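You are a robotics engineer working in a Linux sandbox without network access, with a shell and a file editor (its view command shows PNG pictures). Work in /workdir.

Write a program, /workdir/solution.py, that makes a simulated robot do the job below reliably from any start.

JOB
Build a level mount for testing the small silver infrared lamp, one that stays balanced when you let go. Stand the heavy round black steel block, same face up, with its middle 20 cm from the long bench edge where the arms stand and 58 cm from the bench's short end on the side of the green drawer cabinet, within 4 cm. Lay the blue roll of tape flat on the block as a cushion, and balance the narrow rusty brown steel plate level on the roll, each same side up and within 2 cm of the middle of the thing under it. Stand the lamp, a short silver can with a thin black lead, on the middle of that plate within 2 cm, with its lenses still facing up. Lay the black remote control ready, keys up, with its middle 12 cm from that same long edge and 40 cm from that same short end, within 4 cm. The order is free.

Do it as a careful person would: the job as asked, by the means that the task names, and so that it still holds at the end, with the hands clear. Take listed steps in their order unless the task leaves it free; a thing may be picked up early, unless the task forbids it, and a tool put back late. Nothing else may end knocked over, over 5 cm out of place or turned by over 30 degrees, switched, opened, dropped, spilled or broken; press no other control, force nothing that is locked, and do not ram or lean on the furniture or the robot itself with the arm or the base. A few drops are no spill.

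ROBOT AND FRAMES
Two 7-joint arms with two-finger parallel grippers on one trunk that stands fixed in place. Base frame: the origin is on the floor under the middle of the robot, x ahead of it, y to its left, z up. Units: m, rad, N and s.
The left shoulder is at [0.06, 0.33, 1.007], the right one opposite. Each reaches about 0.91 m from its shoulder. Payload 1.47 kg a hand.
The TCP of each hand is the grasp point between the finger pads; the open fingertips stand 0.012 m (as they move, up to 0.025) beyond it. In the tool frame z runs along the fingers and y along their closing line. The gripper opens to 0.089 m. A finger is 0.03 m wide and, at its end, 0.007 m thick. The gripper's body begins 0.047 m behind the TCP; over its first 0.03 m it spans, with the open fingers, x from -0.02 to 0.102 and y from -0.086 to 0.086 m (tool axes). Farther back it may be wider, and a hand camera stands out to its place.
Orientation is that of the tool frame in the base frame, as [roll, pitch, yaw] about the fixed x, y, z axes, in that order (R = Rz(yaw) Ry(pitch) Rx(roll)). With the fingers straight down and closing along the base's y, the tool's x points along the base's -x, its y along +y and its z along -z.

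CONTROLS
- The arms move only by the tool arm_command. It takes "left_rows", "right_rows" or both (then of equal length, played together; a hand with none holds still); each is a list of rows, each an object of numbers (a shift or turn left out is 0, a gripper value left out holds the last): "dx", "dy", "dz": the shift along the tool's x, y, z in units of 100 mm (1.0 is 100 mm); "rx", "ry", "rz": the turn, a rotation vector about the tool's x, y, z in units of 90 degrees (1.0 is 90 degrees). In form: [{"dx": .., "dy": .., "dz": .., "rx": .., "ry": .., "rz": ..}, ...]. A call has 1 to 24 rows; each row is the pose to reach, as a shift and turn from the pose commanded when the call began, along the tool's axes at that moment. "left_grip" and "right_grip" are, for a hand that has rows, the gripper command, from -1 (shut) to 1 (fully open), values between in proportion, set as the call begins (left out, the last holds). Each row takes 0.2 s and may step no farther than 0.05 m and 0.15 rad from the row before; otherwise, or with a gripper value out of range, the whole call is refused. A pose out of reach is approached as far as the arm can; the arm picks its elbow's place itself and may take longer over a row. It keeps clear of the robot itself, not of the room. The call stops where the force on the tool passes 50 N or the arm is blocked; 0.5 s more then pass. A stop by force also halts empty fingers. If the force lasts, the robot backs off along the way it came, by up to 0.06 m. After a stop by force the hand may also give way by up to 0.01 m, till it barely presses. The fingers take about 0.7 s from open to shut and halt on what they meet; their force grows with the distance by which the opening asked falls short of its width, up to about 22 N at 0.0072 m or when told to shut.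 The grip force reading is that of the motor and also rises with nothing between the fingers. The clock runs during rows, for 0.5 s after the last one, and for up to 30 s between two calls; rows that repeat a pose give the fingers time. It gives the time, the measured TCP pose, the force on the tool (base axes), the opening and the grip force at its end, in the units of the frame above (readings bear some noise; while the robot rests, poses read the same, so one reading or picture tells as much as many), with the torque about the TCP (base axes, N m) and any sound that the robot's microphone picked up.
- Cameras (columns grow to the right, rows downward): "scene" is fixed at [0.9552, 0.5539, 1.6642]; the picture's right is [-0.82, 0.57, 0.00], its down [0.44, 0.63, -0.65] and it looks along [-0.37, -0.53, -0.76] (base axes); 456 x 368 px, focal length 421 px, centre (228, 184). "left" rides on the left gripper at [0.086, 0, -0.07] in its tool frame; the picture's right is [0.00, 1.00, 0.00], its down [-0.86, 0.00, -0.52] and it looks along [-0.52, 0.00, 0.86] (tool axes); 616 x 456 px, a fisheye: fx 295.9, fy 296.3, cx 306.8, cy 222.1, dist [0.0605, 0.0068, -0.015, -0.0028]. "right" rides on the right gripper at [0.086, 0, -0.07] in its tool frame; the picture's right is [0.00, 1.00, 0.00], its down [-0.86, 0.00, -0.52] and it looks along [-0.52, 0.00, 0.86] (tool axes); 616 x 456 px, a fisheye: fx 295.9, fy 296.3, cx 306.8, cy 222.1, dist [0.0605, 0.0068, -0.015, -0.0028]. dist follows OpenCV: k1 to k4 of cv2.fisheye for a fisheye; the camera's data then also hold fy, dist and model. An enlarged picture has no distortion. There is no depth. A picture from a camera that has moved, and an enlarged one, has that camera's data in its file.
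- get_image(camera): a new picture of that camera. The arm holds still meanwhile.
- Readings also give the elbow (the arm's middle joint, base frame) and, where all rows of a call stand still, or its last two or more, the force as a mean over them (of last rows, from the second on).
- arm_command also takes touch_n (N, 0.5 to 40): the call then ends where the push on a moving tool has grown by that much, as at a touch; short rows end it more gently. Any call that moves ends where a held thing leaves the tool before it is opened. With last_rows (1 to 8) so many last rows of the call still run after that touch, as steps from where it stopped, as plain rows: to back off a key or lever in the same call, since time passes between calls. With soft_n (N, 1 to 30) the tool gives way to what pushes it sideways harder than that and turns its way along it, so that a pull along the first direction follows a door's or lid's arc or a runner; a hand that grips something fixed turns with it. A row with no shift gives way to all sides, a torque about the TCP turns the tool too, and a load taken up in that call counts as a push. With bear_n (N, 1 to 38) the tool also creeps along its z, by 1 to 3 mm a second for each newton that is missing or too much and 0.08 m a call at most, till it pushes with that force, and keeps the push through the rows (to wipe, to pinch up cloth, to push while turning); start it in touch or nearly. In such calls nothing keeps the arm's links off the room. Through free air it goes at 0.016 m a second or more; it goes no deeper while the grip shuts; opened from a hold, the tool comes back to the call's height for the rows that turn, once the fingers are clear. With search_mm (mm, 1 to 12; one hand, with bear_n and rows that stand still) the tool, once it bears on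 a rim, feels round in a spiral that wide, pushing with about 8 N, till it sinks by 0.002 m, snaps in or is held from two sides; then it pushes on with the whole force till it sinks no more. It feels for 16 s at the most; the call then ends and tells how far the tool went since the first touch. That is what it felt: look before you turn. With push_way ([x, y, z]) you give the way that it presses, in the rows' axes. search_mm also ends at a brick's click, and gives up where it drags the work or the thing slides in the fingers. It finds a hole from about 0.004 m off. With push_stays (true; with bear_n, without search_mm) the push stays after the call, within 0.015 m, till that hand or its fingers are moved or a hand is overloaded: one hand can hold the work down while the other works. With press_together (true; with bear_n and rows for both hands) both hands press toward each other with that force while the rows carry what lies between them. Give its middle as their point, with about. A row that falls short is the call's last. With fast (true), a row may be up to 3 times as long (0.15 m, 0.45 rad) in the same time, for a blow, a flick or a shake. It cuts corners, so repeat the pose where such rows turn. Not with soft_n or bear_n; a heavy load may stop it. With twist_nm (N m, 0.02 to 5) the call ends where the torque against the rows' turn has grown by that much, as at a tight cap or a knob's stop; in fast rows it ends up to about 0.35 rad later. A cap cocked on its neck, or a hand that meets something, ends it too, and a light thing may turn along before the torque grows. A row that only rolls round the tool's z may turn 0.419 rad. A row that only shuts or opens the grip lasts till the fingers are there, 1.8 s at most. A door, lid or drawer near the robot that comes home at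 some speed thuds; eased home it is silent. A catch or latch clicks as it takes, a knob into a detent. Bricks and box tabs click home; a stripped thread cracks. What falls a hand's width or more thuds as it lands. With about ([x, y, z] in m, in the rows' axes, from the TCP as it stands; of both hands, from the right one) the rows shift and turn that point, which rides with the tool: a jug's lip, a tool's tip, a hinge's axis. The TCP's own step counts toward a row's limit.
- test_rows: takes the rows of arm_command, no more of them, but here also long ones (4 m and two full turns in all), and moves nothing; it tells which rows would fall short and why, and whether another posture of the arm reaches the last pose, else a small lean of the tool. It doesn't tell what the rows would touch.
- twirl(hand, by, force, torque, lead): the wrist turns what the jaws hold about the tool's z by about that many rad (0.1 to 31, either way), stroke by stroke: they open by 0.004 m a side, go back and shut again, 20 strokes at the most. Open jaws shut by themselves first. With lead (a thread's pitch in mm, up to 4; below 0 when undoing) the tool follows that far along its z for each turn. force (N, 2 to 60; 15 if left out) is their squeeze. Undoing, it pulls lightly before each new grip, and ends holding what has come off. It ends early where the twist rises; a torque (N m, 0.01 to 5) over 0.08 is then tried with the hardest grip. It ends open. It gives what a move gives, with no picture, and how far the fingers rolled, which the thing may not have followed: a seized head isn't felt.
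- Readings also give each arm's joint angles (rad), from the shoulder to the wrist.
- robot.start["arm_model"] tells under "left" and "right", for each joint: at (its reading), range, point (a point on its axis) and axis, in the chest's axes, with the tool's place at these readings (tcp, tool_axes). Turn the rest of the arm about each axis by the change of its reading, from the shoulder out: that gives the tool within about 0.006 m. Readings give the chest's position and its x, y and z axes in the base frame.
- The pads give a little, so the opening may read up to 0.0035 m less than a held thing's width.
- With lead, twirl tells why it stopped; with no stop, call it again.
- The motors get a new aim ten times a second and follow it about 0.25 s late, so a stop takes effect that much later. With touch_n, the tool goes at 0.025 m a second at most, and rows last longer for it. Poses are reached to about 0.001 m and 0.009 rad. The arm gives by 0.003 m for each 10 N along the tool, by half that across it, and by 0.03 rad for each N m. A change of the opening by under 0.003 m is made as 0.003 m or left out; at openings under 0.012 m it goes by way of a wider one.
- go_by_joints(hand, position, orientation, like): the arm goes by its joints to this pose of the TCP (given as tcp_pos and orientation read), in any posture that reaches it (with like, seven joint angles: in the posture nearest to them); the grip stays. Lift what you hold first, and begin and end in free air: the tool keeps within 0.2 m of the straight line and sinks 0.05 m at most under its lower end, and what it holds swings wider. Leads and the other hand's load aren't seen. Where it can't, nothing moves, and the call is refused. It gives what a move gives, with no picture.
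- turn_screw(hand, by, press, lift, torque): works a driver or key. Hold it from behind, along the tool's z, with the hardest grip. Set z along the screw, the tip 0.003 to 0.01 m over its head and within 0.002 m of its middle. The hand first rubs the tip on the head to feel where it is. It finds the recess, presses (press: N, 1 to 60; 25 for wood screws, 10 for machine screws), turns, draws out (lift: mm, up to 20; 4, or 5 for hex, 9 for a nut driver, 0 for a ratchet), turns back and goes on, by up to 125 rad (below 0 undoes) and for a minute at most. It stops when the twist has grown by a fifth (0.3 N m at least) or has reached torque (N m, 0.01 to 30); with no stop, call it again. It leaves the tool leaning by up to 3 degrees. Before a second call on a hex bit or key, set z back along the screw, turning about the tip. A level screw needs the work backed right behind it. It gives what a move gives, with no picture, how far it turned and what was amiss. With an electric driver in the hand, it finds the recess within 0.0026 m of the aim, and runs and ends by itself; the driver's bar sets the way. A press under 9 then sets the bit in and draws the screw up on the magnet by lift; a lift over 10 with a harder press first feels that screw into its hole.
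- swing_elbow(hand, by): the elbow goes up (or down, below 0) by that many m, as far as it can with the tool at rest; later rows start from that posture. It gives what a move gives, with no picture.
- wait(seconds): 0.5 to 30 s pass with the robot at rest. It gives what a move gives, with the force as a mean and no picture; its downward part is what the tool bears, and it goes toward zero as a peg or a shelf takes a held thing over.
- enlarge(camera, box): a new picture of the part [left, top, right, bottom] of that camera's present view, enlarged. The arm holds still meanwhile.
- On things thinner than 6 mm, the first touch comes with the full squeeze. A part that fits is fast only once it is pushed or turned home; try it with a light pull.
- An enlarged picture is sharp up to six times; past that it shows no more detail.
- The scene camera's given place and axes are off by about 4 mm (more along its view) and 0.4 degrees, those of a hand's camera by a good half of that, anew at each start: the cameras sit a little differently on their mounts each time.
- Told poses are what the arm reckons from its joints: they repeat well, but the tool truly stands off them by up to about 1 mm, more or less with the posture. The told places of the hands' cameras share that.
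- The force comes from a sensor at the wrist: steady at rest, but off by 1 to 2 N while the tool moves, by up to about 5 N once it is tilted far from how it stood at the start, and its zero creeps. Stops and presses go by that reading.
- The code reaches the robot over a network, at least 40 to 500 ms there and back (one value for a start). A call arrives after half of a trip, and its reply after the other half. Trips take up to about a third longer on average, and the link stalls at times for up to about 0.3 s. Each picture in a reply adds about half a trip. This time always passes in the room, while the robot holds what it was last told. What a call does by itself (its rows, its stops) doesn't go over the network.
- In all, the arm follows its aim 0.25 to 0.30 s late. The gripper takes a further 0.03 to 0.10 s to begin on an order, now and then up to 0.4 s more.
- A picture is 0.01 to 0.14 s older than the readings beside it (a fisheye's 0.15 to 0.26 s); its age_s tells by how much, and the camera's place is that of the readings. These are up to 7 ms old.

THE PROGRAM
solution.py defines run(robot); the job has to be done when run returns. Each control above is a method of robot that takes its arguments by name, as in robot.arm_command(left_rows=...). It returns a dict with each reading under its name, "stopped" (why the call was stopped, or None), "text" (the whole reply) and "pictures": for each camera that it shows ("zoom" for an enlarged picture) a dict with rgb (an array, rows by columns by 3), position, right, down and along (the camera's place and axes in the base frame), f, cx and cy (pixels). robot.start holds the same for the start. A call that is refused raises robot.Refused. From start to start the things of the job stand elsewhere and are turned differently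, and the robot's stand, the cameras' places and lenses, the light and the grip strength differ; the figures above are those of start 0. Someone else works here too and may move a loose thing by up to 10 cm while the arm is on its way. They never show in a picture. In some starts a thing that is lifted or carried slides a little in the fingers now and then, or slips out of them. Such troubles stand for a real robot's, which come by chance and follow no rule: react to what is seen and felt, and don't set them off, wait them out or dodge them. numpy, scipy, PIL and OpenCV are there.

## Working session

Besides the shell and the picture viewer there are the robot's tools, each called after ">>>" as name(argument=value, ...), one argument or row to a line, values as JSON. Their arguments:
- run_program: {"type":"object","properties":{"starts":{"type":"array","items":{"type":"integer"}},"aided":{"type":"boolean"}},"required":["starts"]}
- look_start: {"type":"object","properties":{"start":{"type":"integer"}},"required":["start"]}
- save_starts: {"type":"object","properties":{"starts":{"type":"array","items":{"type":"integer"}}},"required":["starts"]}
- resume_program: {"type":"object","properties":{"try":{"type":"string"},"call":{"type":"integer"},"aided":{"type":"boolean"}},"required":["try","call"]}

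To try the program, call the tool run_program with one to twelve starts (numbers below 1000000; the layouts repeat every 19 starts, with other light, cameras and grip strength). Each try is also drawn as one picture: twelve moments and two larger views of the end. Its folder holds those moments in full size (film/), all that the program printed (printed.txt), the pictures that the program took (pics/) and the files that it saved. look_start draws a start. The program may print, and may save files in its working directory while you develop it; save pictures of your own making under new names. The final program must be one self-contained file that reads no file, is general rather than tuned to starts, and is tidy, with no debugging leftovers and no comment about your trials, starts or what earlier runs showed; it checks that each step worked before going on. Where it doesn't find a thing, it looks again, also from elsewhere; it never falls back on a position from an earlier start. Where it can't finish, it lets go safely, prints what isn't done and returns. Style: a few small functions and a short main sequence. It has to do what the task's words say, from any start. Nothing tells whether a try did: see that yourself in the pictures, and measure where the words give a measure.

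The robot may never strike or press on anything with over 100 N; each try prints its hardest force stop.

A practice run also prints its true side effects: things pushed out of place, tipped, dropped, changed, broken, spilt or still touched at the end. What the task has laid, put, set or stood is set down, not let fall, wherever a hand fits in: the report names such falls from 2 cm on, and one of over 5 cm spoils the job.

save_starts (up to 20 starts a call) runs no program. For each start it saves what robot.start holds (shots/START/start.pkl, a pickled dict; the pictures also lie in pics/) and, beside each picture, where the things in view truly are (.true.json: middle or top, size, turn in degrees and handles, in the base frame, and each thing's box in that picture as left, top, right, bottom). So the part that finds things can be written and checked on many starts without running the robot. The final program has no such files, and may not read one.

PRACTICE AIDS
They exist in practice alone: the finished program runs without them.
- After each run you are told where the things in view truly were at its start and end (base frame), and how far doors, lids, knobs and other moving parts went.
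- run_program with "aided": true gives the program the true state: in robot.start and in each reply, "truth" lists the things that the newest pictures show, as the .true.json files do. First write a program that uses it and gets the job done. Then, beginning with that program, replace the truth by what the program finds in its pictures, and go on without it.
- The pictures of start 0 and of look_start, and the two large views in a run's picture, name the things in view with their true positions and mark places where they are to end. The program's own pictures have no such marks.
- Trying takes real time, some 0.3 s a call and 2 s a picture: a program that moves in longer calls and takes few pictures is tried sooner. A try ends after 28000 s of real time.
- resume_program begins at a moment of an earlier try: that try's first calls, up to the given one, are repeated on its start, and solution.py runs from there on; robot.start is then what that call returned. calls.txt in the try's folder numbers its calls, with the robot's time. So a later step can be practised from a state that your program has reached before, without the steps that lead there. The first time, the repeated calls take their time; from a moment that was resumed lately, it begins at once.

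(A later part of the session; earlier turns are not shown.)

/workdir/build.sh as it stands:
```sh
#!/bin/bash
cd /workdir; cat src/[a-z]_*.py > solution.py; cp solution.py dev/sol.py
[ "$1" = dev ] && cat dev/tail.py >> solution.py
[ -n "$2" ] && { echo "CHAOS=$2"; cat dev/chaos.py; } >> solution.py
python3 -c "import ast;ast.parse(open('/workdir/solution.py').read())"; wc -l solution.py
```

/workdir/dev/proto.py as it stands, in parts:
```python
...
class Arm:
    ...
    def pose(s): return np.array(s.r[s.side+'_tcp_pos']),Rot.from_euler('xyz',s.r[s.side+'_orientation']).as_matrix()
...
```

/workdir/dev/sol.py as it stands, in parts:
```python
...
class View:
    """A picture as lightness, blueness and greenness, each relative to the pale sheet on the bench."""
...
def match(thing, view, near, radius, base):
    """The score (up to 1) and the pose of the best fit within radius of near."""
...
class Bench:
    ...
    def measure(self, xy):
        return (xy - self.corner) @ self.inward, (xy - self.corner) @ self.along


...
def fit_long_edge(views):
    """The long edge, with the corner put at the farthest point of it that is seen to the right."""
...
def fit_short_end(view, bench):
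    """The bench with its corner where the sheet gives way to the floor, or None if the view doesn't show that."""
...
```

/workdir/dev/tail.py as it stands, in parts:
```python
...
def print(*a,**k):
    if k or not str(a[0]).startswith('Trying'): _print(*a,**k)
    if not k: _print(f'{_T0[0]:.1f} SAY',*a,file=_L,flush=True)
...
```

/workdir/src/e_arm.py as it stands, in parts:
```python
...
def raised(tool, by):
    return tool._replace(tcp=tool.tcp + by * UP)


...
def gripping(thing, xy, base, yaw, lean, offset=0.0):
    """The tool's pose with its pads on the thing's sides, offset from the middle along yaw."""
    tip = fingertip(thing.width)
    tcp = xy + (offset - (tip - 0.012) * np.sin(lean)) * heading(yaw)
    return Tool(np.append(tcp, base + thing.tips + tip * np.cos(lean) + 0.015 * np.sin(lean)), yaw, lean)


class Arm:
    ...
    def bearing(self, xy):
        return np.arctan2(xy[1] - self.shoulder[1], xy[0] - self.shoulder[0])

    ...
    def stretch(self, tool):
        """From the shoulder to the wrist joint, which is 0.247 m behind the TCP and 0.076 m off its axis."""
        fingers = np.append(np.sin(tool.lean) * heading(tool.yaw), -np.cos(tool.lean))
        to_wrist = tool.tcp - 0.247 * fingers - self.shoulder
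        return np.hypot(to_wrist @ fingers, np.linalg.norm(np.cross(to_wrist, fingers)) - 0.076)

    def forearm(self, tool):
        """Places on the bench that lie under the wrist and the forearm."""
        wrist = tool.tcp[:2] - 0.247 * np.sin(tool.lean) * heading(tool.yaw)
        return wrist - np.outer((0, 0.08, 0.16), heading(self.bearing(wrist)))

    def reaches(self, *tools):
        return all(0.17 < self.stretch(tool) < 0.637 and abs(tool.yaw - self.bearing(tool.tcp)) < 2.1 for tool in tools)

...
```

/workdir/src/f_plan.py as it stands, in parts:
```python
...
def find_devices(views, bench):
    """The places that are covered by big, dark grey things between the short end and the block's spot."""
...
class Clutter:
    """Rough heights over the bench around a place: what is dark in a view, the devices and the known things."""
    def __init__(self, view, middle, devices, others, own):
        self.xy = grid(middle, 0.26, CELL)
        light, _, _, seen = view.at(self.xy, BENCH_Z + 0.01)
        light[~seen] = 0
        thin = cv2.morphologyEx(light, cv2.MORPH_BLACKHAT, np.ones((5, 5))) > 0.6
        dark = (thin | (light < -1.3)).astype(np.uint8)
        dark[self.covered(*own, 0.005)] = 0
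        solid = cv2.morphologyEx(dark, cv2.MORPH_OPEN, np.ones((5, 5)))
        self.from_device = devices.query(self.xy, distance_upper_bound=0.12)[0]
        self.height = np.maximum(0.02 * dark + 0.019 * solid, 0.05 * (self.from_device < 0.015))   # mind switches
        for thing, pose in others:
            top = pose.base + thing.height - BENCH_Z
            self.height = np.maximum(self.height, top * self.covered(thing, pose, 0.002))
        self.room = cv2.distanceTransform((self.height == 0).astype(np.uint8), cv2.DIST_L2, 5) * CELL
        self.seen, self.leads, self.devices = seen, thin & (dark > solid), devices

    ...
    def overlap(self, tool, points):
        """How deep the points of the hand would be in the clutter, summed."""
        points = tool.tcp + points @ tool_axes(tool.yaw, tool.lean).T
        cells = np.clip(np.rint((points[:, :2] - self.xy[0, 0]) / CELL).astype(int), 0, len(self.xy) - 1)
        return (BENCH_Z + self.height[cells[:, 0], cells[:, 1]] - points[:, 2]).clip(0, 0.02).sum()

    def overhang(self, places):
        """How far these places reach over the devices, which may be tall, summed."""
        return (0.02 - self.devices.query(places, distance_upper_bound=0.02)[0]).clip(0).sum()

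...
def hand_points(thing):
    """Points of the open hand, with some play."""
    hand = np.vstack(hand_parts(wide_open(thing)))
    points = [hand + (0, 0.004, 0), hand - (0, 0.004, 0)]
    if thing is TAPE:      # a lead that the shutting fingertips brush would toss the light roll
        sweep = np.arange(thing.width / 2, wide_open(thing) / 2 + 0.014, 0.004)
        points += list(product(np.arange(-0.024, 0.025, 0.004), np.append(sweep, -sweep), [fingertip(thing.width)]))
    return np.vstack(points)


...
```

View /workdir/dev/h.png

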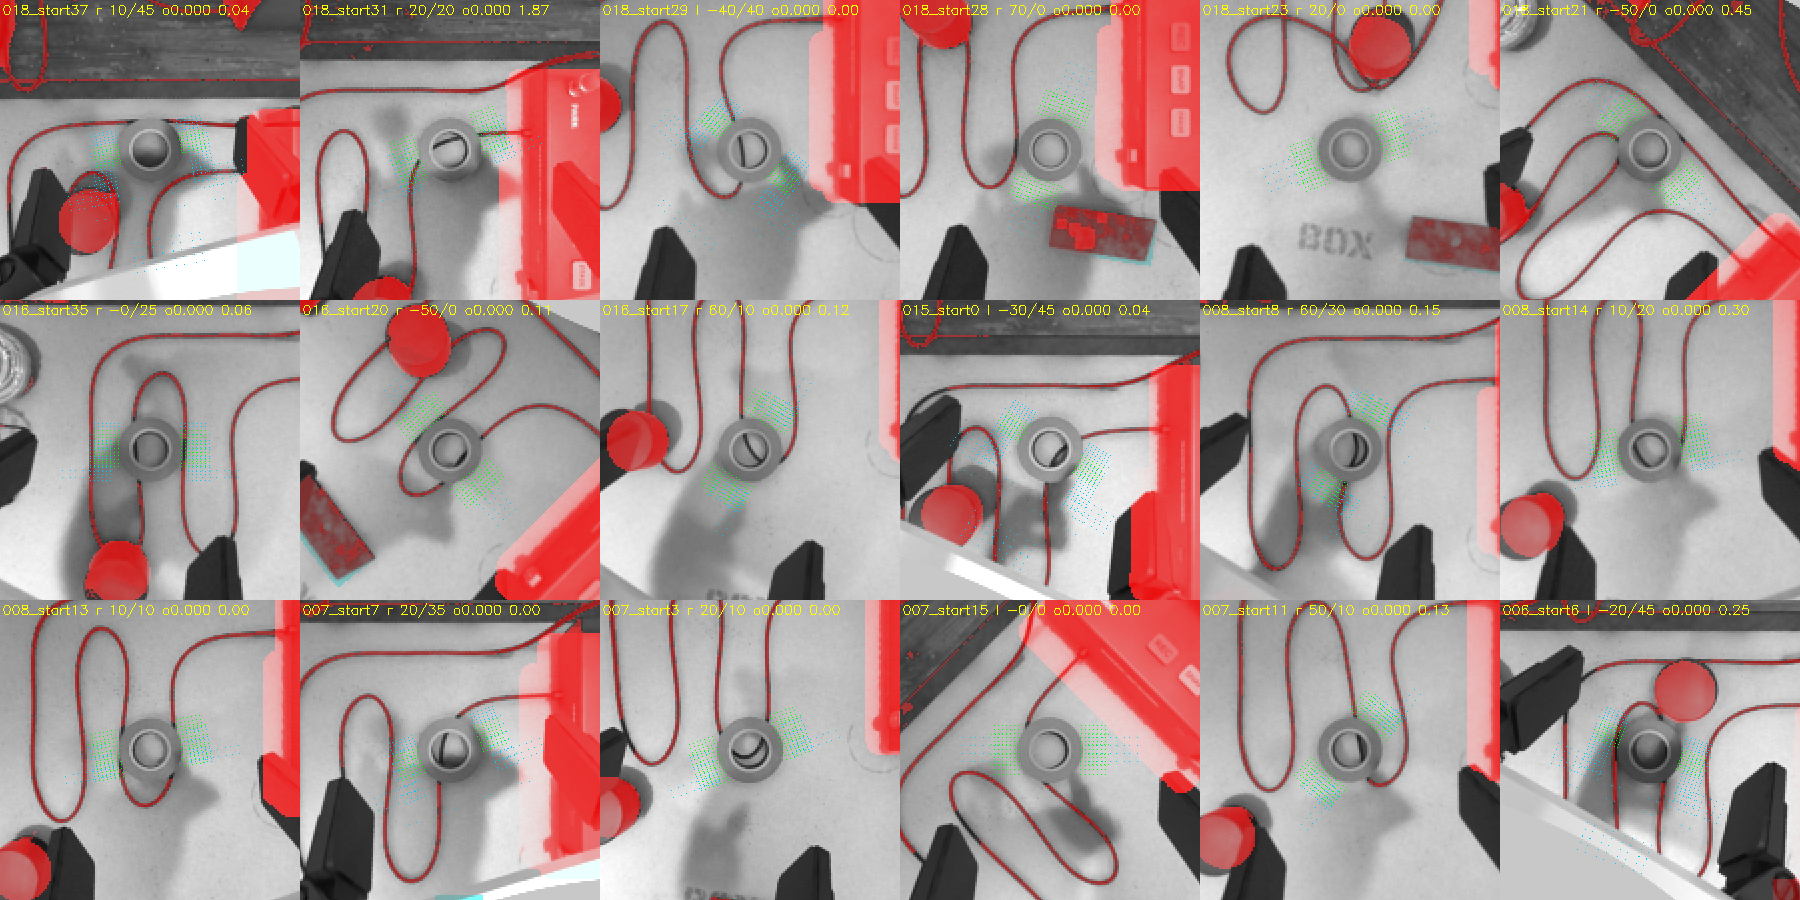

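```bash
cd /workdir && cat > dev/t14.py <<'E'
import sys,pickle,numpy as np
sys.path.insert(0,'dev'); import sol as S
V=pickle.load(open(sys.argv[1]+'/views.pkl','rb'))
ev=S.View(*V[5][:2]); sv=[S.View(*V[k][:2]) for k in (6,7)]
bench=S.fit_short_end(ev,S.fit_long_edge(sv+[ev])); dv=S.find_devices([ev,sv[0]],bench)
print('device v max',bench.measure(dv.data)[1].max(),'u min',bench.measure(dv.data)[0].min())
v=S.View(*V[8][:2]); th=S.TAPE; pose=S.match(th,v,V[8][0]['position'][:2],.1,.86)[1]
cl=S.Clutter(v,pose.xy,dv,[],(th,pose)); pts=S.hand_points(th)
for side in ('right','left'):
  a=S.Arm.__new__(S.Arm); a.shoulder=np.array([0.06,0.33 if side=='left' else -0.33,1.007])
  for y in range(-60,70,10):
    row=[]
    for l in range(0,61,5):
        t=S.gripping(th,pose.xy,.86,np.radians(y),np.radians(l))
        if a.reaches(t,S.raised(t,.05)) and len(row)<4:
            base=0.25*(t.yaw-a.bearing(pose.xy))**2+15*max(a.stretch(t)-.58,0)+1.5*t.lean
            row.append(f"{l}: {base:.1f} h{8*cl.overlap(t,pts[:896]):.1f} t{8*cl.overlap(t,pts[896:]):.1f} f{150*cl.overhang(a.forearm(t)):.1f}")
    if row: print(side[0],y,' | '.join(row))
E
python3 dev/t14.py runs/018_start31
```

```text
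device v max 0.31999999999999984 u min 0.27
r -50 40: 2.0 h0.2 t0.9 f0.0 | 45: 2.1 h0.0 t0.9 f0.0 | 50: 2.1 h0.0 t0.9 f0.0 | 55: 2.2 h0.0 t0.8 f0.0
r -40 30: 1.6 h0.9 t1.8 f0.0 | 35: 1.6 h0.5 t1.8 f0.0 | 40: 1.6 h0.5 t1.9 f0.0 | 45: 1.6 h0.4 t1.9 f0.0
r -30 25: 1.3 h1.9 t2.1 f0.0 | 30: 1.3 h1.9 t2.2 f0.0 | 35: 1.2 h1.8 t2.4 f0.0 | 40: 1.2 h1.7 t2.4 f0.0
r -20 20: 1.2 h2.5 t2.2 f0.0 | 25: 1.1 h3.0 t2.2 f0.0 | 30: 1.0 h2.8 t2.4 f0.0 | 35: 1.0 h2.6 t2.6 f0.0
r -10 20: 1.0 h3.0 t2.5 f0.0 | 25: 0.9 h3.6 t2.6 f0.0 | 30: 0.8 h3.3 t2.4 f0.0 | 35: 1.0 h3.3 t2.6 f0.0
r 0 20: 0.9 h4.2 t3.2 f0.0 | 25: 0.8 h4.2 t2.7 f0.0 | 30: 0.8 h4.2 t2.6 f0.0 | 35: 0.9 h4.5 t2.4 f0.0
r 10 15: 1.1 h2.6 t1.8 f0.0 | 20: 0.9 h2.6 t1.6 f0.0 | 25: 0.7 h2.6 t1.3 f0.0 | 30: 0.8 h2.8 t1.1 f0.0
r 20 15: 1.1 h1.4 t1.5 f0.0 | 20: 0.9 h1.6 t1.2 f0.0 | 25: 0.8 h1.7 t1.2 f0.0 | 30: 0.8 h1.9 t1.1 f0.1
r 30 20: 1.0 h1.2 t1.4 f1.1 | 25: 0.8 h1.4 t1.4 f1.6 | 30: 0.8 h1.5 t1.7 f2.8 | 35: 0.9 h1.7 t1.3 f2.9
r 40 20: 1.1 h0.5 t1.1 f4.7 | 25: 1.0 h0.5 t0.8 f4.3 | 30: 0.9 h0.7 t1.0 f2.8 | 35: 1.0 h0.8 t0.8 f2.8
r 50 20: 1.3 h0.1 t0.3 f5.8 | 25: 1.2 h0.1 t0.3 f5.8 | 30: 1.1 h0.1 t0.2 f4.3 | 35: 1.0 h0.3 t0.2 f2.8
r 60 25: 1.5 h0.0 t0.1 f5.8 | 30: 1.4 h0.0 t0.0 f5.9 | 35: 1.4 h0.0 t0.0 f5.7 | 40: 1.3 h0.4 t0.0 f4.3
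l -50 60: 2.4 h0.0 t0.6 f0.0
l -40 60: 2.4 h0.4 t1.7 f0.0
l -30 60: 2.4 h1.8 t2.9 f0.0
l -20 60: 2.4 h3.3 t3.0 f0.0
```

```bash
cd /workdir && sed -i 's/np.arange(-0.024, 0.025, 0.004), np.append(sweep/np.arange(-0.022, 0.023, 0.002), np.append(sweep/; s/self.from_device < 0.015))   # mind switches/self.from_device < 0.006))/' src/f_plan.py && ./build.sh dev && python3 dev/t14.py runs/018_start31 | cut -c1-140; python3 dev/t12.py tape 3
```

```text
943 solution.py
device v max 0.31999999999999984 u min 0.27
r -50 40: 2.0 h0.0 t0.0 f0.0 | 45: 2.1 h0.0 t0.0 f0.0 | 50: 2.1 h0.0 t0.0 f0.0 | 55: 2.2 h0.0 t0.0 f0.0
r -40 30: 1.6 h0.0 t0.3 f0.0 | 35: 1.6 h0.0 t0.3 f0.0 | 40: 1.6 h0.0 t0.2 f0.0 | 45: 1.6 h0.0 t0.1 f0.0
r -30 25: 1.3 h0.2 t0.0 f0.0 | 30: 1.3 h0.2 t0.0 f0.0 | 35: 1.2 h0.2 t0.0 f0.0 | 40: 1.2 h0.2 t0.0 f0.0
r -20 20: 1.2 h0.0 t0.0 f0.0 | 25: 1.1 h0.0 t0.0 f0.0 | 30: 1.0 h0.0 t0.0 f0.0 | 35: 1.0 h0.0 t0.0 f0.0
r -10 20: 1.0 h0.0 t0.1 f0.0 | 25: 0.9 h0.0 t0.0 f0.0 | 30: 0.8 h0.0 t0.0 f0.0 | 35: 1.0 h0.0 t0.0 f0.0
r 0 20: 0.9 h0.3 t0.4 f0.0 | 25: 0.8 h0.3 t0.2 f0.0 | 30: 0.8 h0.3 t0.0 f0.0 | 35: 0.9 h0.3 t0.0 f0.0
r 10 15: 1.1 h0.1 t1.3 f0.0 | 20: 0.9 h0.1 t1.2 f0.0 | 25: 0.7 h0.1 t0.9 f0.0 | 30: 0.8 h0.3 t0.8 f0.0
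r 20 15: 1.1 h0.1 t1.5 f0.0 | 20: 0.9 h0.1 t1.5 f0.0 | 25: 0.8 h0.2 t1.5 f0.0 | 30: 0.8 h0.2 t1.5 f0.1
r 30 20: 1.0 h0.3 t2.5 f1.1 | 25: 0.8 h0.3 t2.4 f1.6 | 30: 0.8 h0.3 t2.5 f2.8 | 35: 0.9 h0.4 t2.4 f2.9
r 40 20: 1.1 h0.2 t1.6 f4.7 | 25: 1.0 h0.2 t1.5 f4.3 | 30: 0.9 h0.1 t1.4 f2.8 | 35: 1.0 h0.1 t1.1 f2.8
r 50 20: 1.3 h0.0 t0.7 f5.8 | 25: 1.2 h0.0 t0.5 f5.8 | 30: 1.1 h0.0 t0.3 f4.3 | 35: 1.0 h0.0 t0.3 f2.8
r 60 25: 1.5 h0.0 t0.1 f5.8 | 30: 1.4 h0.0 t0.0 f5.9 | 35: 1.4 h0.0 t0.0 f5.7 | 40: 1.3 h0.1 t0.0 f4.3
l -50 60: 2.4 h0.0 t0.0 f0.0
l -40 60: 2.4 h0.0 t0.0 f0.0
l -30 60: 2.4 h0.1 t0.0 f0.0
l -20 60: 2.4 h0.7 t0.0 f0.0
['37:10/50/0.000', '31:-10/30/0.000', '29:-20/20/0.000', '28:60/0/0.000', '23:20/0/0.000', '21:-50/0/0.000', '35:-0/25/0.000', '20:-40/0/0.000', '17:60/10/0.000', '0:-30/50/0.000', '8:50/40/0.000', '14:-40/30/0.000', '13:-0/10/0.000', '7:20/40/0.000', '3:20/10/0.000', '15:10/0/0.000', '11:40/10/0.000', '6:-20/50/0.000']
```

View /workdir/dev/h.png

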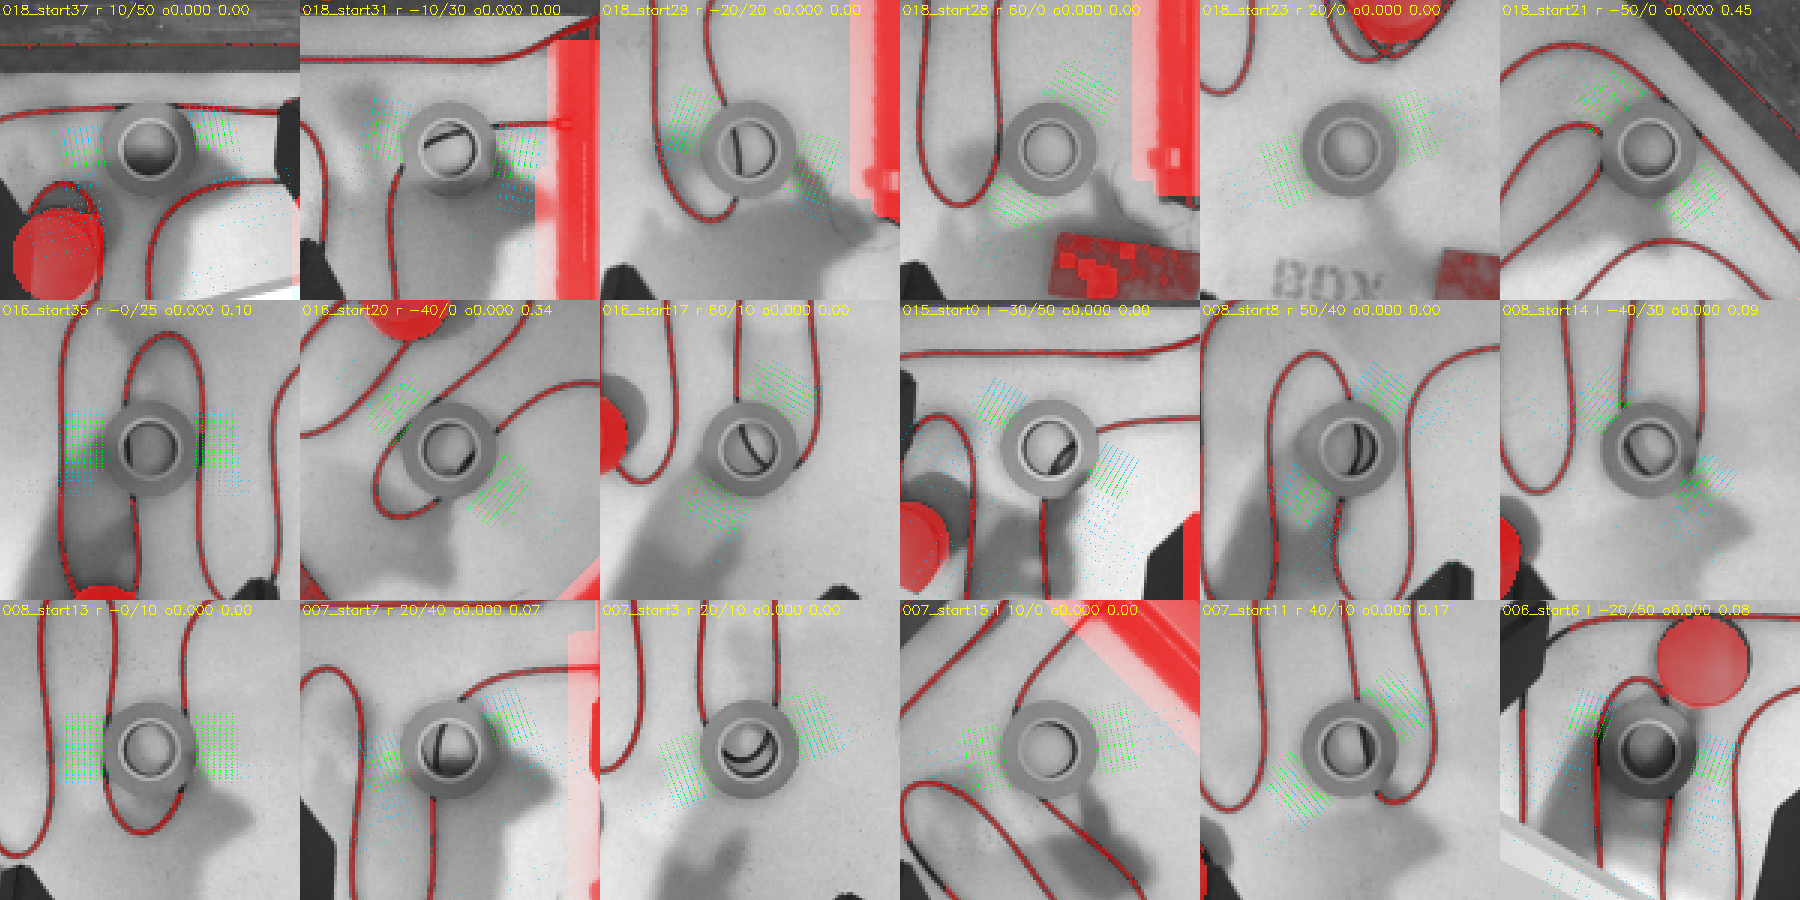

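>>> run_program(
  starts=[31,23,19,25,26,34],
  aided=true,
)

```text
start 31: the program ran to its end; ended at 302 s after 175 calls; force stops 0; side effects: none; picture: runs/019_start31/film.png
truly, at the start (base frame, m): round steel block middle [0.639, -0.096, 0.881], turned 8.0 degrees; test area top [0.51, -0.08, 0.86], turned -90.0 degrees; insulating tape middle [0.798, -0.165, 0.872], turned -104.0 degrees; rusty steel plate middle [0.522, -0.141, 0.863], turned -90.0 degrees; infrared lamp middle [0.618, 0.277, 0.895], turned -90.0 degrees; remote control middle [0.697, 0.212, 0.866], turned -90.0 degrees; camera stand middle [0.448, 0.244, 0.893], turned to -0.0 degrees (shut 0.0, open 70.0); extension jack middle [0.436, 0.143, 0.866], turned 173.0 degrees; pink power jack middle [0.386, 0.251, 0.866], turned -169.0 degrees; black power lead middle [0.414, 0.256, 0.869]; camera B2 video jack middle [0.387, 0.265, 0.867], turned 180.0 degrees; black video lead middle [0.414, 0.262, 0.868]; wing nut middle [0.475, 0.239, 0.873], turned to -0.0 degrees (shut 0.0, open 90.0); extension plug middle [0.481, 0.115, 0.865], turned -14.0 degrees; black extension lead middle [0.497, 0.188, 0.863]; bullet camera middle [0.489, 0.285, 0.892], turned -104.0 degrees
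truly, at the end (base frame, m): round steel block middle [0.576, 0.035, 0.877], turned 17.0 degrees; test area top [0.51, -0.08, 0.86], turned -90.0 degrees; insulating tape middle [0.579, 0.032, 0.903], turned -91.0 degrees; rusty steel plate middle [0.577, 0.029, 0.916], turned -122.0 degrees; infrared lamp middle [0.578, 0.031, 0.953], turned -90.0 degrees; remote control middle [0.499, -0.148, 0.866], turned -130.0 degrees; white terminal plug middle [0.466, 0.544, 0.889], turned 123.0 degrees; big hank's outer power plug middle [0.47, 0.527, 0.887], turned 91.0 degrees; marker pen middle [0.428, -0.41, 0.869], turned -87.0 degrees; camera B1 video jack middle [0.44, 0.466, 0.867], turned 67.0 degrees; red power jack middle [0.447, 0.478, 0.867], turned 142.0 degrees; camera stand middle [0.467, 0.369, 0.891], turned to 4.6 degrees (shut 0.0, open 70.0); wing nut middle [0.496, 0.362, 0.91], turned to 0.0 degrees (shut 0.0, open 90.0); big hank's outer white video plug middle [0.487, 0.544, 0.89], turned 75.0 degrees; small hook middle [0.409, 0.626, 0.886], turned -90.0 degrees; thin white lead middle [0.506, 0.513, 0.892]
truly, parts that move: camera stand turns from 0 (shut) to 70 (open) degrees: -0 at the start, -0 to 4.6 on the way, 4.6 at the end; wing nut turns from 0 (shut) to 90 (open) degrees: -0 at the start, -0 to -0 on the way, 0 at the end; recorder switch turns from -12 (shut) to 12 (open) degrees: -12 at the start, -12 to -12 on the way, -12 at the end; erase button slides from 0 (shut) to 2 (open) mm: -0 at the start, -0 to -0 on the way, -0 at the end; snapshot button slides from 0 (shut) to 2 (open) mm: -0 at the start, -0 to -0 on the way, -0 at the end; wing nut turns from 0 (shut) to 90 (open) degrees: -0 at the start, -0 to -0 on the way,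 -0 at the end; wing nut turns from 0 (shut) to 90 (open) degrees: 0 at the start, 0 to 0 on the way, 0 at the end; lamp bracket turns from 0 (shut) to 80 (open) degrees: 0 at the start, 0 to 0.7 on the way, 0.6 at the end
Everything is in place.
tilts [0, 0, 0, 1, 0]

start 23: the program ran to its end; ended at 369 s after 223 calls; force stops 0; side effects: none; picture: runs/019_start23/film.png
truly, at the start (base frame, m): round steel block middle [0.721, -0.172, 0.88], turned 161.0 degrees; test area top [0.56, -0.13, 0.86], turned -90.0 degrees; insulating tape middle [0.888, -0.07, 0.872], turned -154.0 degrees; rusty steel plate middle [0.525, -0.254, 0.863], turned -90.0 degrees; infrared lamp middle [0.668, 0.227, 0.895], turned -90.0 degrees; remote control middle [0.62, 0.088, 0.866], turned -177.0 degrees; extension jack middle [0.486, 0.093, 0.866], turned 173.0 degrees; camera stand middle [0.498, 0.194, 0.893], turned to -0.0 degrees (shut 0.0, open 70.0); pink power jack middle [0.436, 0.201, 0.866], turned -169.0 degrees; extension plug middle [0.531, 0.065, 0.865], turned -14.0 degrees; camera B2 video jack middle [0.437, 0.215, 0.867], turned 180.0 degrees; black power lead middle [0.464, 0.206, 0.869]; black video lead middle [0.464, 0.212, 0.868]; wing nut middle [0.525, 0.189, 0.873], turned to -0.0 degrees (shut 0.0, open 90.0); black extension lead middle [0.547, 0.138, 0.863]; bullet camera middle [0.539, 0.235, 0.892], turned -104.0 degrees
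truly, at the end (base frame, m): round steel block middle [0.627, -0.022, 0.877], turned 172.0 degrees; test area top [0.56, -0.13, 0.86], turned -90.0 degrees; insulating tape middle [0.628, -0.019, 0.903], turned -145.0 degrees; rusty steel plate middle [0.626, -0.019, 0.916], turned -131.0 degrees; infrared lamp middle [0.624, -0.021, 0.953], turned -90.0 degrees; remote control middle [0.549, -0.203, 0.866], turned -90.0 degrees; small hook middle [0.459, 0.576, 0.886], turned -90.0 degrees; thin black lead middle [0.478, 0.579, 0.889]; marker pen middle [0.478, -0.46, 0.869], turned -87.0 degrees; white terminal plug middle [0.516, 0.494, 0.889], turned 123.0 degrees; big hank's outer power plug middle [0.52, 0.477, 0.887], turned 91.0 degrees; big hank's power jack middle [0.501, 0.557, 0.887], turned -36.0 degrees; thin white lead middle [0.505, 0.544, 0.883]; camera B1 video jack middle [0.49, 0.416, 0.867], turned 67.0 degrees; red power jack middle [0.497, 0.428, 0.867], turned 142.0 degrees; big hank's outer white video plug middle [0.537, 0.494, 0.89], turned 75.0 degrees
truly, parts that move: camera stand turns from 0 (shut) to 70 (open) degrees: -0 at the start, -0 to 4.6 on the way, 4.6 at the end; wing nut turns from 0 (shut) to 90 (open) degrees: -0 at the start, -0 to -0 on the way, -0 at the end; recorder switch turns from -12 (shut) to 12 (open) degrees: -12 at the start, -12 to -12 on the way, -12 at the end; erase button slides from 0 (shut) to 2 (open) mm: -0 at the start, -0 to -0 on the way, -0 at the end; snapshot button slides from 0 (shut) to 2 (open) mm: -0 at the start, -0 to -0 on the way, -0 at the end; blue down key slides from 0 (shut) to 1 (open) mm: -0 at the start, -0 to -0 on the way, -0 at the end; wing nut turns from 0 (shut) to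 90 (open) degrees: -0 at the start, -0 to -0 on the way, -0 at the end; blue right key slides from 0 (shut) to 1 (open) mm: -0 at the start, -0 to -0 on the way, -0 at the end
Everything is in place.
tilts [0, 0, 0, 1, 0]

start 19: the program ran to its end; ended at 387 s after 230 calls; force stops 0; side effects: none; picture: runs/019_start19/film.png
truly, at the start (base frame, m): round steel block middle [0.783, 0.066, 0.88], turned -10.0 degrees; test area top [0.56, 0.02, 0.86], turned -90.0 degrees; insulating tape middle [0.845, -0.031, 0.872], turned 15.0 degrees; rusty steel plate middle [0.509, -0.062, 0.863], turned -90.0 degrees; infrared lamp middle [0.668, 0.377, 0.895], turned -90.0 degrees; remote control middle [0.747, 0.312, 0.866], turned -90.0 degrees; extension jack middle [0.486, 0.244, 0.866], turned 173.0 degrees; camera stand middle [0.498, 0.344, 0.893], turned to -0.0 degrees (shut 0.0, open 70.0); pink power jack middle [0.436, 0.351, 0.866], turned -169.0 degrees; extension plug middle [0.531, 0.215, 0.865], turned -14.0 degrees; camera B2 video jack middle [0.437, 0.366, 0.867], turned -180.0 degrees; black power lead middle [0.464, 0.356, 0.869]; black video lead middle [0.464, 0.362, 0.868]; wing nut middle [0.525, 0.34, 0.873], turned to -0.0 degrees (shut 0.0, open 90.0); black extension lead middle [0.547, 0.288, 0.863]; bullet camera middle [0.539, 0.385, 0.892], turned -104.0 degrees
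truly, at the end (base frame, m): round steel block middle [0.623, 0.129, 0.877], turned -12.0 degrees; test area top [0.56, 0.02, 0.86], turned -90.0 degrees; insulating tape middle [0.622, 0.124, 0.903], turned 14.0 degrees; rusty steel plate middle [0.622, 0.12, 0.916], turned -21.0 degrees; infrared lamp middle [0.617, 0.123, 0.953], turned -90.0 degrees; remote control middle [0.543, -0.05, 0.866], turned -120.0 degrees; camera stand middle [0.516, 0.469, 0.891], turned to 4.6 degrees (shut 0.0, open 70.0); camera B2 video jack middle [0.437, 0.366, 0.867], turned -180.0 degrees; wing nut middle [0.546, 0.462, 0.91], turned to 0.0 degrees (shut 0.0, open 90.0); pink power jack middle [0.436, 0.351, 0.866], turned -169.0 degrees; camera stand middle [0.498, 0.344, 0.893], turned to -0.0 degrees (shut 0.0, open 70.0); black power lead middle [0.464, 0.356, 0.869]; camera B1 video jack middle [0.49, 0.566, 0.867], turned 67.0 degrees; bullet camera middle [0.539, 0.385, 0.892], turned -104.0 degrees; red power jack middle [0.497, 0.578, 0.867], turned 143.0 degrees; bullet camera middle [0.563, 0.504, 0.892], turned -113.0 degrees
truly, parts that move: camera stand turns from 0 (shut) to 70 (open) degrees: -0 at the start, -0 to 4.6 on the way, -0 at the end; wing nut turns from 0 (shut) to 90 (open) degrees: -0 at the start, -0 to -0 on the way, 0 at the end; camera stand turns from 0 (shut) to 70 (open) degrees: 4.6 at the start, 4.6 to 4.6 on the way, 4.6 at the end; camera stand turns from 0 (shut) to 70 (open) degrees: -0 at the start, -0 to -0 on the way, -0 at the end; recorder switch turns from -12 (shut) to 12 (open) degrees: -12 at the start, -12 to -12 on the way, -12 at the end; erase button slides from 0 (shut) to 2 (open) mm: -0 at the start, -0 to -0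 on the way, -0 at the end; snapshot button slides from 0 (shut) to 2 (open) mm: -0 at the start, -0 to -0 on the way, -0 at the end; record button slides from 0 (shut) to 2 (open) mm: -0 at the start, -0 to -0 on the way, -0 at the end
Everything is in place.
tilts [0, 0, 0, 1, 0]

start 25: the program ran to its end; ended at 282 s after 162 calls; force stops 0; side effects: none; picture: runs/019_start25/film.png
truly, at the start (base frame, m): round steel block middle [0.828, -0.102, 0.877], turned -77.0 degrees; test area top [0.51, -0.08, 0.86], turned -90.0 degrees; insulating tape middle [0.771, -0.069, 0.872], turned 97.0 degrees; rusty steel plate middle [0.589, -0.212, 0.863], turned -90.0 degrees; infrared lamp middle [0.618, 0.277, 0.895], turned -90.0 degrees; remote control middle [0.697, 0.212, 0.866], turned -90.0 degrees; camera stand middle [0.448, 0.244, 0.893], turned to -0.0 degrees (shut 0.0, open 70.0); extension jack middle [0.436, 0.143, 0.866], turned 173.0 degrees; pink power jack middle [0.386, 0.251, 0.866], turned -169.0 degrees; black power lead middle [0.414, 0.256, 0.869]; camera B2 video jack middle [0.387, 0.265, 0.867], turned 180.0 degrees; black video lead middle [0.414, 0.262, 0.868]; wing nut middle [0.475, 0.239, 0.873], turned to -0.0 degrees (shut 0.0, open 90.0); extension plug middle [0.481, 0.115, 0.865], turned -14.0 degrees; bullet camera middle [0.489, 0.285, 0.892], turned -104.0 degrees; black extension lead middle [0.497, 0.188, 0.863]
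truly, at the end (base frame, m): round steel block middle [0.577, 0.031, 0.877], turned -77.0 degrees; test area top [0.51, -0.08, 0.86], turned -90.0 degrees; insulating tape middle [0.578, 0.031, 0.903], turned 88.0 degrees; rusty steel plate middle [0.574, 0.031, 0.916], turned -122.0 degrees; infrared lamp middle [0.574, 0.035, 0.953], turned -91.0 degrees; remote control middle [0.498, -0.148, 0.866], turned -130.0 degrees; white terminal plug middle [0.466, 0.544, 0.889], turned 123.0 degrees; big hank's outer power plug middle [0.47, 0.527, 0.887], turned 91.0 degrees; marker pen middle [0.428, -0.41, 0.869], turned -87.0 degrees; camera B1 video jack middle [0.44, 0.466, 0.867], turned 67.0 degrees; red power jack middle [0.447, 0.478, 0.867], turned 142.0 degrees; camera stand middle [0.467, 0.369, 0.891], turned to 4.6 degrees (shut 0.0, open 70.0); wing nut middle [0.496, 0.362, 0.91], turned to 0.0 degrees (shut 0.0, open 90.0); big hank's outer white video plug middle [0.487, 0.544, 0.89], turned 75.0 degrees; small hook middle [0.409, 0.626, 0.886], turned -90.0 degrees; thin white lead middle [0.506, 0.513, 0.892]
truly, parts that move: camera stand turns from 0 (shut) to 70 (open) degrees: -0 at the start, -0 to 4.6 on the way, 4.6 at the end; wing nut turns from 0 (shut) to 90 (open) degrees: -0 at the start, -0 to -0 on the way, 0 at the end; recorder switch turns from -12 (shut) to 12 (open) degrees: -12 at the start, -12 to -12 on the way, -12 at the end; erase button slides from 0 (shut) to 2 (open) mm: -0 at the start, -0 to -0 on the way, -0 at the end; snapshot button slides from 0 (shut) to 2 (open) mm: -0 at the start, -0 to -0 on the way, -0 at the end; wing nut turns from 0 (shut) to 90 (open) degrees: -0 at the start, -0 to -0 on the way,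 -0 at the end; wing nut turns from 0 (shut) to 90 (open) degrees: 0 at the start, 0 to 0 on the way, 0 at the end; lamp bracket turns from 0 (shut) to 80 (open) degrees: 0 at the start, 0 to 0.8 on the way, 0.8 at the end
Everything is in place.
tilts [0, 0, 0, 1, 0]

start 26: the program ran to its end; ended at 385 s after 221 calls; force stops 0; side effects: none; picture: runs/019_start26/film.png
truly, at the start (base frame, m): round steel block middle [0.738, -0.016, 0.879], turned 108.0 degrees; test area top [0.61, -0.03, 0.86], turned -90.0 degrees; insulating tape middle [0.863, -0.088, 0.872], turned 36.0 degrees; rusty steel plate middle [0.664, -0.096, 0.863], turned -90.0 degrees; infrared lamp middle [0.718, 0.327, 0.895], turned -90.0 degrees; remote control middle [0.797, 0.262, 0.866], turned -90.0 degrees; pink power jack middle [0.486, 0.301, 0.866], turned -169.0 degrees; camera B2 video jack middle [0.487, 0.315, 0.867], turned 180.0 degrees; extension jack middle [0.536, 0.193, 0.866], turned 173.0 degrees; camera stand middle [0.548, 0.294, 0.893], turned to -0.0 degrees (shut 0.0, open 70.0); black power lead middle [0.514, 0.306, 0.869]; black video lead middle [0.514, 0.312, 0.868]; extension plug middle [0.581, 0.165, 0.865], turned -14.0 degrees; wing nut middle [0.575, 0.289, 0.873], turned to -0.0 degrees (shut 0.0, open 90.0); black extension lead middle [0.597, 0.237, 0.863]; bullet camera middle [0.589, 0.335, 0.892], turned -104.0 degrees
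truly, at the end (base frame, m): round steel block middle [0.677, 0.078, 0.877], turned 110.0 degrees; test area top [0.61, -0.03, 0.86], turned -90.0 degrees; insulating tape middle [0.677, 0.08, 0.903], turned 70.0 degrees; rusty steel plate middle [0.676, 0.08, 0.916], turned -131.0 degrees; infrared lamp middle [0.676, 0.079, 0.953], turned -90.0 degrees; remote control middle [0.6, -0.103, 0.866], turned -119.0 degrees; camera stand middle [0.567, 0.419, 0.891], turned to 4.6 degrees (shut 0.0, open 70.0); camera B1 video jack middle [0.54, 0.515, 0.867], turned 67.0 degrees; camera B2 video jack middle [0.487, 0.315, 0.867], turned 180.0 degrees; red power jack middle [0.547, 0.528, 0.867], turned 142.0 degrees; wing nut middle [0.596, 0.411, 0.91], turned to 0.0 degrees (shut 0.0, open 90.0); marker pen middle [0.528, -0.36, 0.869], turned -87.0 degrees; pink power jack middle [0.486, 0.301, 0.866], turned -169.0 degrees; black video lead middle [0.574, 0.474, 0.872]; big hank's outer power plug middle [0.57, 0.577, 0.887], turned 91.0 degrees; white terminal plug middle [0.566, 0.594, 0.889], turned 123.0 degrees
truly, parts that move: camera stand turns from 0 (shut) to 70 (open) degrees: -0 at the start, -0 to 4.6 on the way, 4.6 at the end; wing nut turns from 0 (shut) to 90 (open) degrees: -0 at the start, -0 to -0 on the way, 0 at the end; recorder switch turns from -12 (shut) to 12 (open) degrees: -12 at the start, -12 to -12 on the way, -12 at the end; erase button slides from 0 (shut) to 2 (open) mm: -0 at the start, -0 to -0 on the way, -0 at the end; snapshot button slides from 0 (shut) to 2 (open) mm: -0 at the start, -0 to -0 on the way, -0 at the end; record button slides from 0 (shut) to 2 (open) mm: -0 at the start, -0 to -0 on the way, -0 at the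 end; wing nut turns from 0 (shut) to 90 (open) degrees: -0 at the start, -0 to -0 on the way, -0 at the end; wing nut turns from 0 (shut) to 90 (open) degrees: 0 at the start, 0 to 0 on the way, 0 at the end
Everything is in place.
tilts [0, 0, 0, 1, 0]

start 34: the program ran to its end; ended at 275 s after 169 calls; force stops 0; side effects: none; picture: runs/019_start34/film.png
truly, at the start (base frame, m): round steel block middle [0.618, 0.526, 0.877], turned 103.0 degrees; test area top [0.453, 0.339, 0.86], turned -45.0 degrees; insulating tape middle [0.688, 0.474, 0.872], turned 23.0 degrees; rusty steel plate middle [0.387, 0.285, 0.863], turned -45.0 degrees; infrared lamp middle [0.276, 0.668, 0.895], turned -45.0 degrees; remote control middle [0.379, 0.678, 0.866], turned -45.0 degrees; extension plug middle [0.294, 0.457, 0.865], turned 31.0 degrees; marker pen middle [0.628, 0.048, 0.869], turned -42.0 degrees; black power lead middle [0.385, 0.598, 0.88]; small black plug middle [0.376, 0.583, 0.865], turned -117.0 degrees; extension jack middle [0.242, 0.445, 0.866], turned -142.0 degrees; black extension lead middle [0.254, 0.52, 0.863]; plug-in adapter middle [0.439, 0.625, 0.879], turned -45.0 degrees; coupler's grey jack middle [0.645, 0.15, 0.867], turned 135.0 degrees; camera stand middle [0.179, 0.525, 0.893], turned to -0.0 degrees (shut 0.0, open 70.0); coupler's green jack middle [0.695, 0.101, 0.867], turned -45.0 degrees
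truly, at the end (base frame, m): round steel block middle [0.421, 0.466, 0.877], turned 102.0 degrees; test area top [0.453, 0.339, 0.86], turned -45.0 degrees; insulating tape middle [0.423, 0.461, 0.903], turned 44.0 degrees; rusty steel plate middle [0.424, 0.455, 0.916], turned 18.0 degrees; infrared lamp middle [0.419, 0.453, 0.953], turned -46.0 degrees; remote control middle [0.493, 0.281, 0.866], turned -90.0 degrees; lamp bracket middle [0.419, 0.453, 0.928], turned to -0.9 degrees (shut 0.0, open 80.0); black power lead middle [0.312, 0.538, 0.889]; extension plug middle [0.294, 0.457, 0.865], turned 31.0 degrees; camera stand middle [0.179, 0.525, 0.893], turned to -0.0 degrees (shut 0.0, open 70.0); extension jack middle [0.242, 0.445, 0.866], turned -142.0 degrees; black extension lead middle [0.254, 0.52, 0.863]; wing nut middle [0.201, 0.54, 0.873], turned to -0.0 degrees (shut 0.0, open 90.0); small black plug middle [0.376, 0.583, 0.865], turned -117.0 degrees; bullet camera middle [0.18, 0.583, 0.892], turned -59.0 degrees; black power lead middle [0.146, 0.509, 0.869]
truly, parts that move: camera stand turns from 0 (shut) to 70 (open) degrees: -0 at the start, -0 to -0 on the way, -0 at the end; wing nut turns from 0 (shut) to 90 (open) degrees: -0 at the start, -0 to -0 on the way, -0 at the end; erase button slides from 0 (shut) to 2 (open) mm: -0 at the start, -0 to -0 on the way, -0 at the end; recorder switch turns from -12 (shut) to 12 (open) degrees: -12 at the start, -12 to -12 on the way, -12 at the end; snapshot button slides from 0 (shut) to 2 (open) mm: -0 at the start, -0 to -0 on the way, -0 at the end; record button slides from 0 (shut) to 2 (open) mm: -0 at the start, -0 to -0 on the way, -0 at the end; lamp bracket turns from 0 (shut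) to 80 (open) degrees: 0 at the start, -0.9 to 0 on the way, -0.9 at the end; supply switch turns from -12 (shut) to 12 (open) degrees: -12 at the start, -12 to -12 on the way, -12 at the end
Everything is in place.
tilts [0, 0, 0, 1, 0]
```

```bash
cd /workdir && cat > dev/sum.py <<'E'
import sys,re,numpy as np
for d in sys.argv[1:]:
    L=open(d+'/log.txt').read().replace("'","").split('\n'); out=[]
    for l in L:
        t=l.split(' ')[0]
        if ' PLAN ' in l:
            m=re.search(r"PLAN (.*?) (left|right) yaw/lean/end \[(.*?)\] off (\S+)",l); out.append(f"{m[1].split()[-1]}:{m[2][0]}{m[3].replace('.0','').replace(', ','/')}"+(f"o{float(m[4]):.3f}" if abs(float(m[4]))>1e-4 else ''))
        elif ' SAY ' in l and 'Everything' not in l: out.append(f"<{t} {l.split('SAY ')[1].replace('Trying again: the ','')[:60]}>")
        elif 'leant' in l: out.append(f"<{t} LEANT>")
        elif 'heard' in l and 'TEXT' not in l: out.append(f"<{t} {re.search('heard, (.*?)[)]',l)[1]}>")
    T='\n'.join(L); q=np.array([eval(m) for m in re.findall(r" q (\[.*?\])",T)]); F=np.array([eval(m) for m in re.findall(r" F (\[.*?\])",T)]); ez=min(map(float,re.findall(r" ez (\S+)",T)))
    print(d[5:],' '.join(out),f"| q6min {q[:,5].min()} ez {ez} Fxy {np.abs(F[:,:2]).max()} Fz {F[:,2].max()}")
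E
python3 dev/sum.py runs/016* runs/018* runs/019* | cut -c1-700 | grep -v "016_start31\|018_start23"
```

```text
016_start17 tape:r15/10/15 block:l-30/15/-30 tape:r30/10/30 plate:r80/10/45 control:l0/10/-30o-0.024 lamp:l-30/5/-30 | q6min 0.5 ez 1.19 Fxy 2.0 Fz 2.9
016_start20 tape:r-30/0/-30 block:r-15/0/-15 tape:r-30/0/-15 plate:r36/0/-0 control:r-45/0/-45o-0.024 lamp:r15/5/14 <227.7 fingers didnt close on the sides of the infrared lamp> lamp:r-75/0/-76 | q6min 0.5 ez 1.15 Fxy 1.2 Fz 3.1
016_start21 tape:r-45/0/-60 <56.6 click> block:r-15/0/-15 <76.5 steel block slipped out of the fingers> block:r-15/0/-15 tape:r-30/0/-15 plate:r36/0/-0 control:r-45/0/-45o-0.024 lamp:r16/0/16 <244.2 fingers didnt close on the sides of the infrared lamp> lamp:r-74/0/-74 | q6min 0.5 ez 1.07 Fxy 1.6 Fz 2.6
016_start35 tape:r15/25/15 block:r30/0/30 tape:r30/0/30 plate:l-98/0/-45 control:l0/5/-30o-0.024 lamp:l-30/0/-31 | q6min 0.4 ez 1.18 Fxy 1.8 Fz 3.3
018_start21 tape:r-50/0/-50 block:r-20/0/-20 tape:r-30/0/-20 plate:r36/0/0 <144.3 steel plate slipped out of the fingers> plate:r35/0/0 control:r-44/0/-45o-0.036 lamp:r16/0/16 <254.0 fingers didnt close on the sides of the infrared lamp> lamp:r-76/0/-75 | q6min 0.5 ez 1.07 Fxy 1.4 Fz 4.2
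018_start28 tape:r70/0/40 block:r20/35/20 tape:r30/0/30 plate:r80/5/50o0.012 control:l1/0/-40o-0.024 lamp:l-28/0/-28 | q6min 0.2 ez 1.16 Fxy 0.9 Fz 3.5
018_start29 tape:l-40/40/-40 block:l-20/30/-20 tape:r30/15/30 <143.4 roll of tape slipped out of the fingers> tape:l-30/10/-30 plate:l-99/0/-40 control:l-0/5/-30o-0.024 lamp:l-28/0/-28 | q6min 0.1 ez 1.16 Fxy 2.5 Fz 2.4
018_start31 tape:r60/35/20 <41.6 LEANT> <41.6 right arm didnt arrive (stopped in row 2 (right hand): the a> tape:r10/40/20 block:r30/0/30 tape:r40/0/40 plate:r81/0/50 <167.2 steel plate slipped out of the fingers> plate:r55/5/50 control:l0/0/-40o-0.024 lamp:l-31/0/-32 | q6min 0.1 ez 1.13 Fxy 2.5 Fz 4.8
018_start37 tape:r10/45/10 block:r20/40/20 tape:r30/10/30 plate:r82/10/40 control:l-0/10/-30o-0.024 lamp:l-32/5/-32 | q6min -0.1 ez 1.1 Fxy 2.2 Fz 3.2
019_start19 tape:l-30/50/-30 block:l-20/35/-20 <87.5 steel block slipped out of the fingers> block:l-20/30/-20 <112.2 steel block slipped out of the fingers> block:l-20/30/-20 tape:l-20/10/-20 plate:l-99/0/-30 <197.7 steel plate is no longer where it was> plate:l-97/5/-30 <247.7 steel plate slipped out of the fingers> plate:l-35/0/-30o-0.012 control:l1/5/-30o-0.024 lamp:l-28/0/-28 | q6min -0.3 ez 1.09 Fxy 2.2 Fz 4.5
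019_start23 tape:r0/55/10 block:r20/10/20 <93.7 right arm didnt arrive (out of reach)> block:r10/10/20 tape:r20/5/20 plate:r80/5/40 control:l-87/15/-50o-0.012 control:r-40/0/-0 lamp:l-30/10/-30 | q6min -1.7 ez 1.06 Fxy 2.4 Fz 2.5
019_start25 tape:l-20/45/-30 block:r20/40/20 tape:r30/0/30 plate:r81/0/50 control:l0/5/-40o-0.024 lamp:l-30/0/-30 | q6min -0.2 ez 1.14 Fxy 3.1 Fz 2.6
019_start26 tape:r20/45/20 block:r30/25/30 tape:r20/25/20 <122.5 roll of tape slipped out of the fingers> tape:r20/25/20 <152.0 roll of tape slipped out of the fingers> tape:r20/25/20 <176.7 roll of tape slipped out of the fingers> tape:l-30/10/-30 plate:r80/25/40 control:l0/10/-30o-0.036 <311.5 remote control slipped out of the fingers> lamp:l-28/10/-28 | q6min -0.3 ez 1.12 Fxy 1.4 Fz 3.2
019_start31 tape:r-20/35/0 block:r10/0/20 tape:r20/0/20 <118.2 roll of tape slipped out of the fingers> tape:r30/0/30 plate:r82/0/50 control:l-0/0/-40o-0.024 lamp:l-27/0/-27 | q6min 0.0 ez 1.18 Fxy 2.2 Fz 5.1
019_start34 tape:l0/0/0 block:l30/0/30 tape:l-10/0/10 plate:l-54/0/10o-0.024 plate:l-54/0/-20o-0.024 plate:l-19/0/10 control:l46/0/-0o-0.036 lamp:l14/0/13 | q6min 0.5 ez 1.19 Fxy 3.8 Fz 9.9
```

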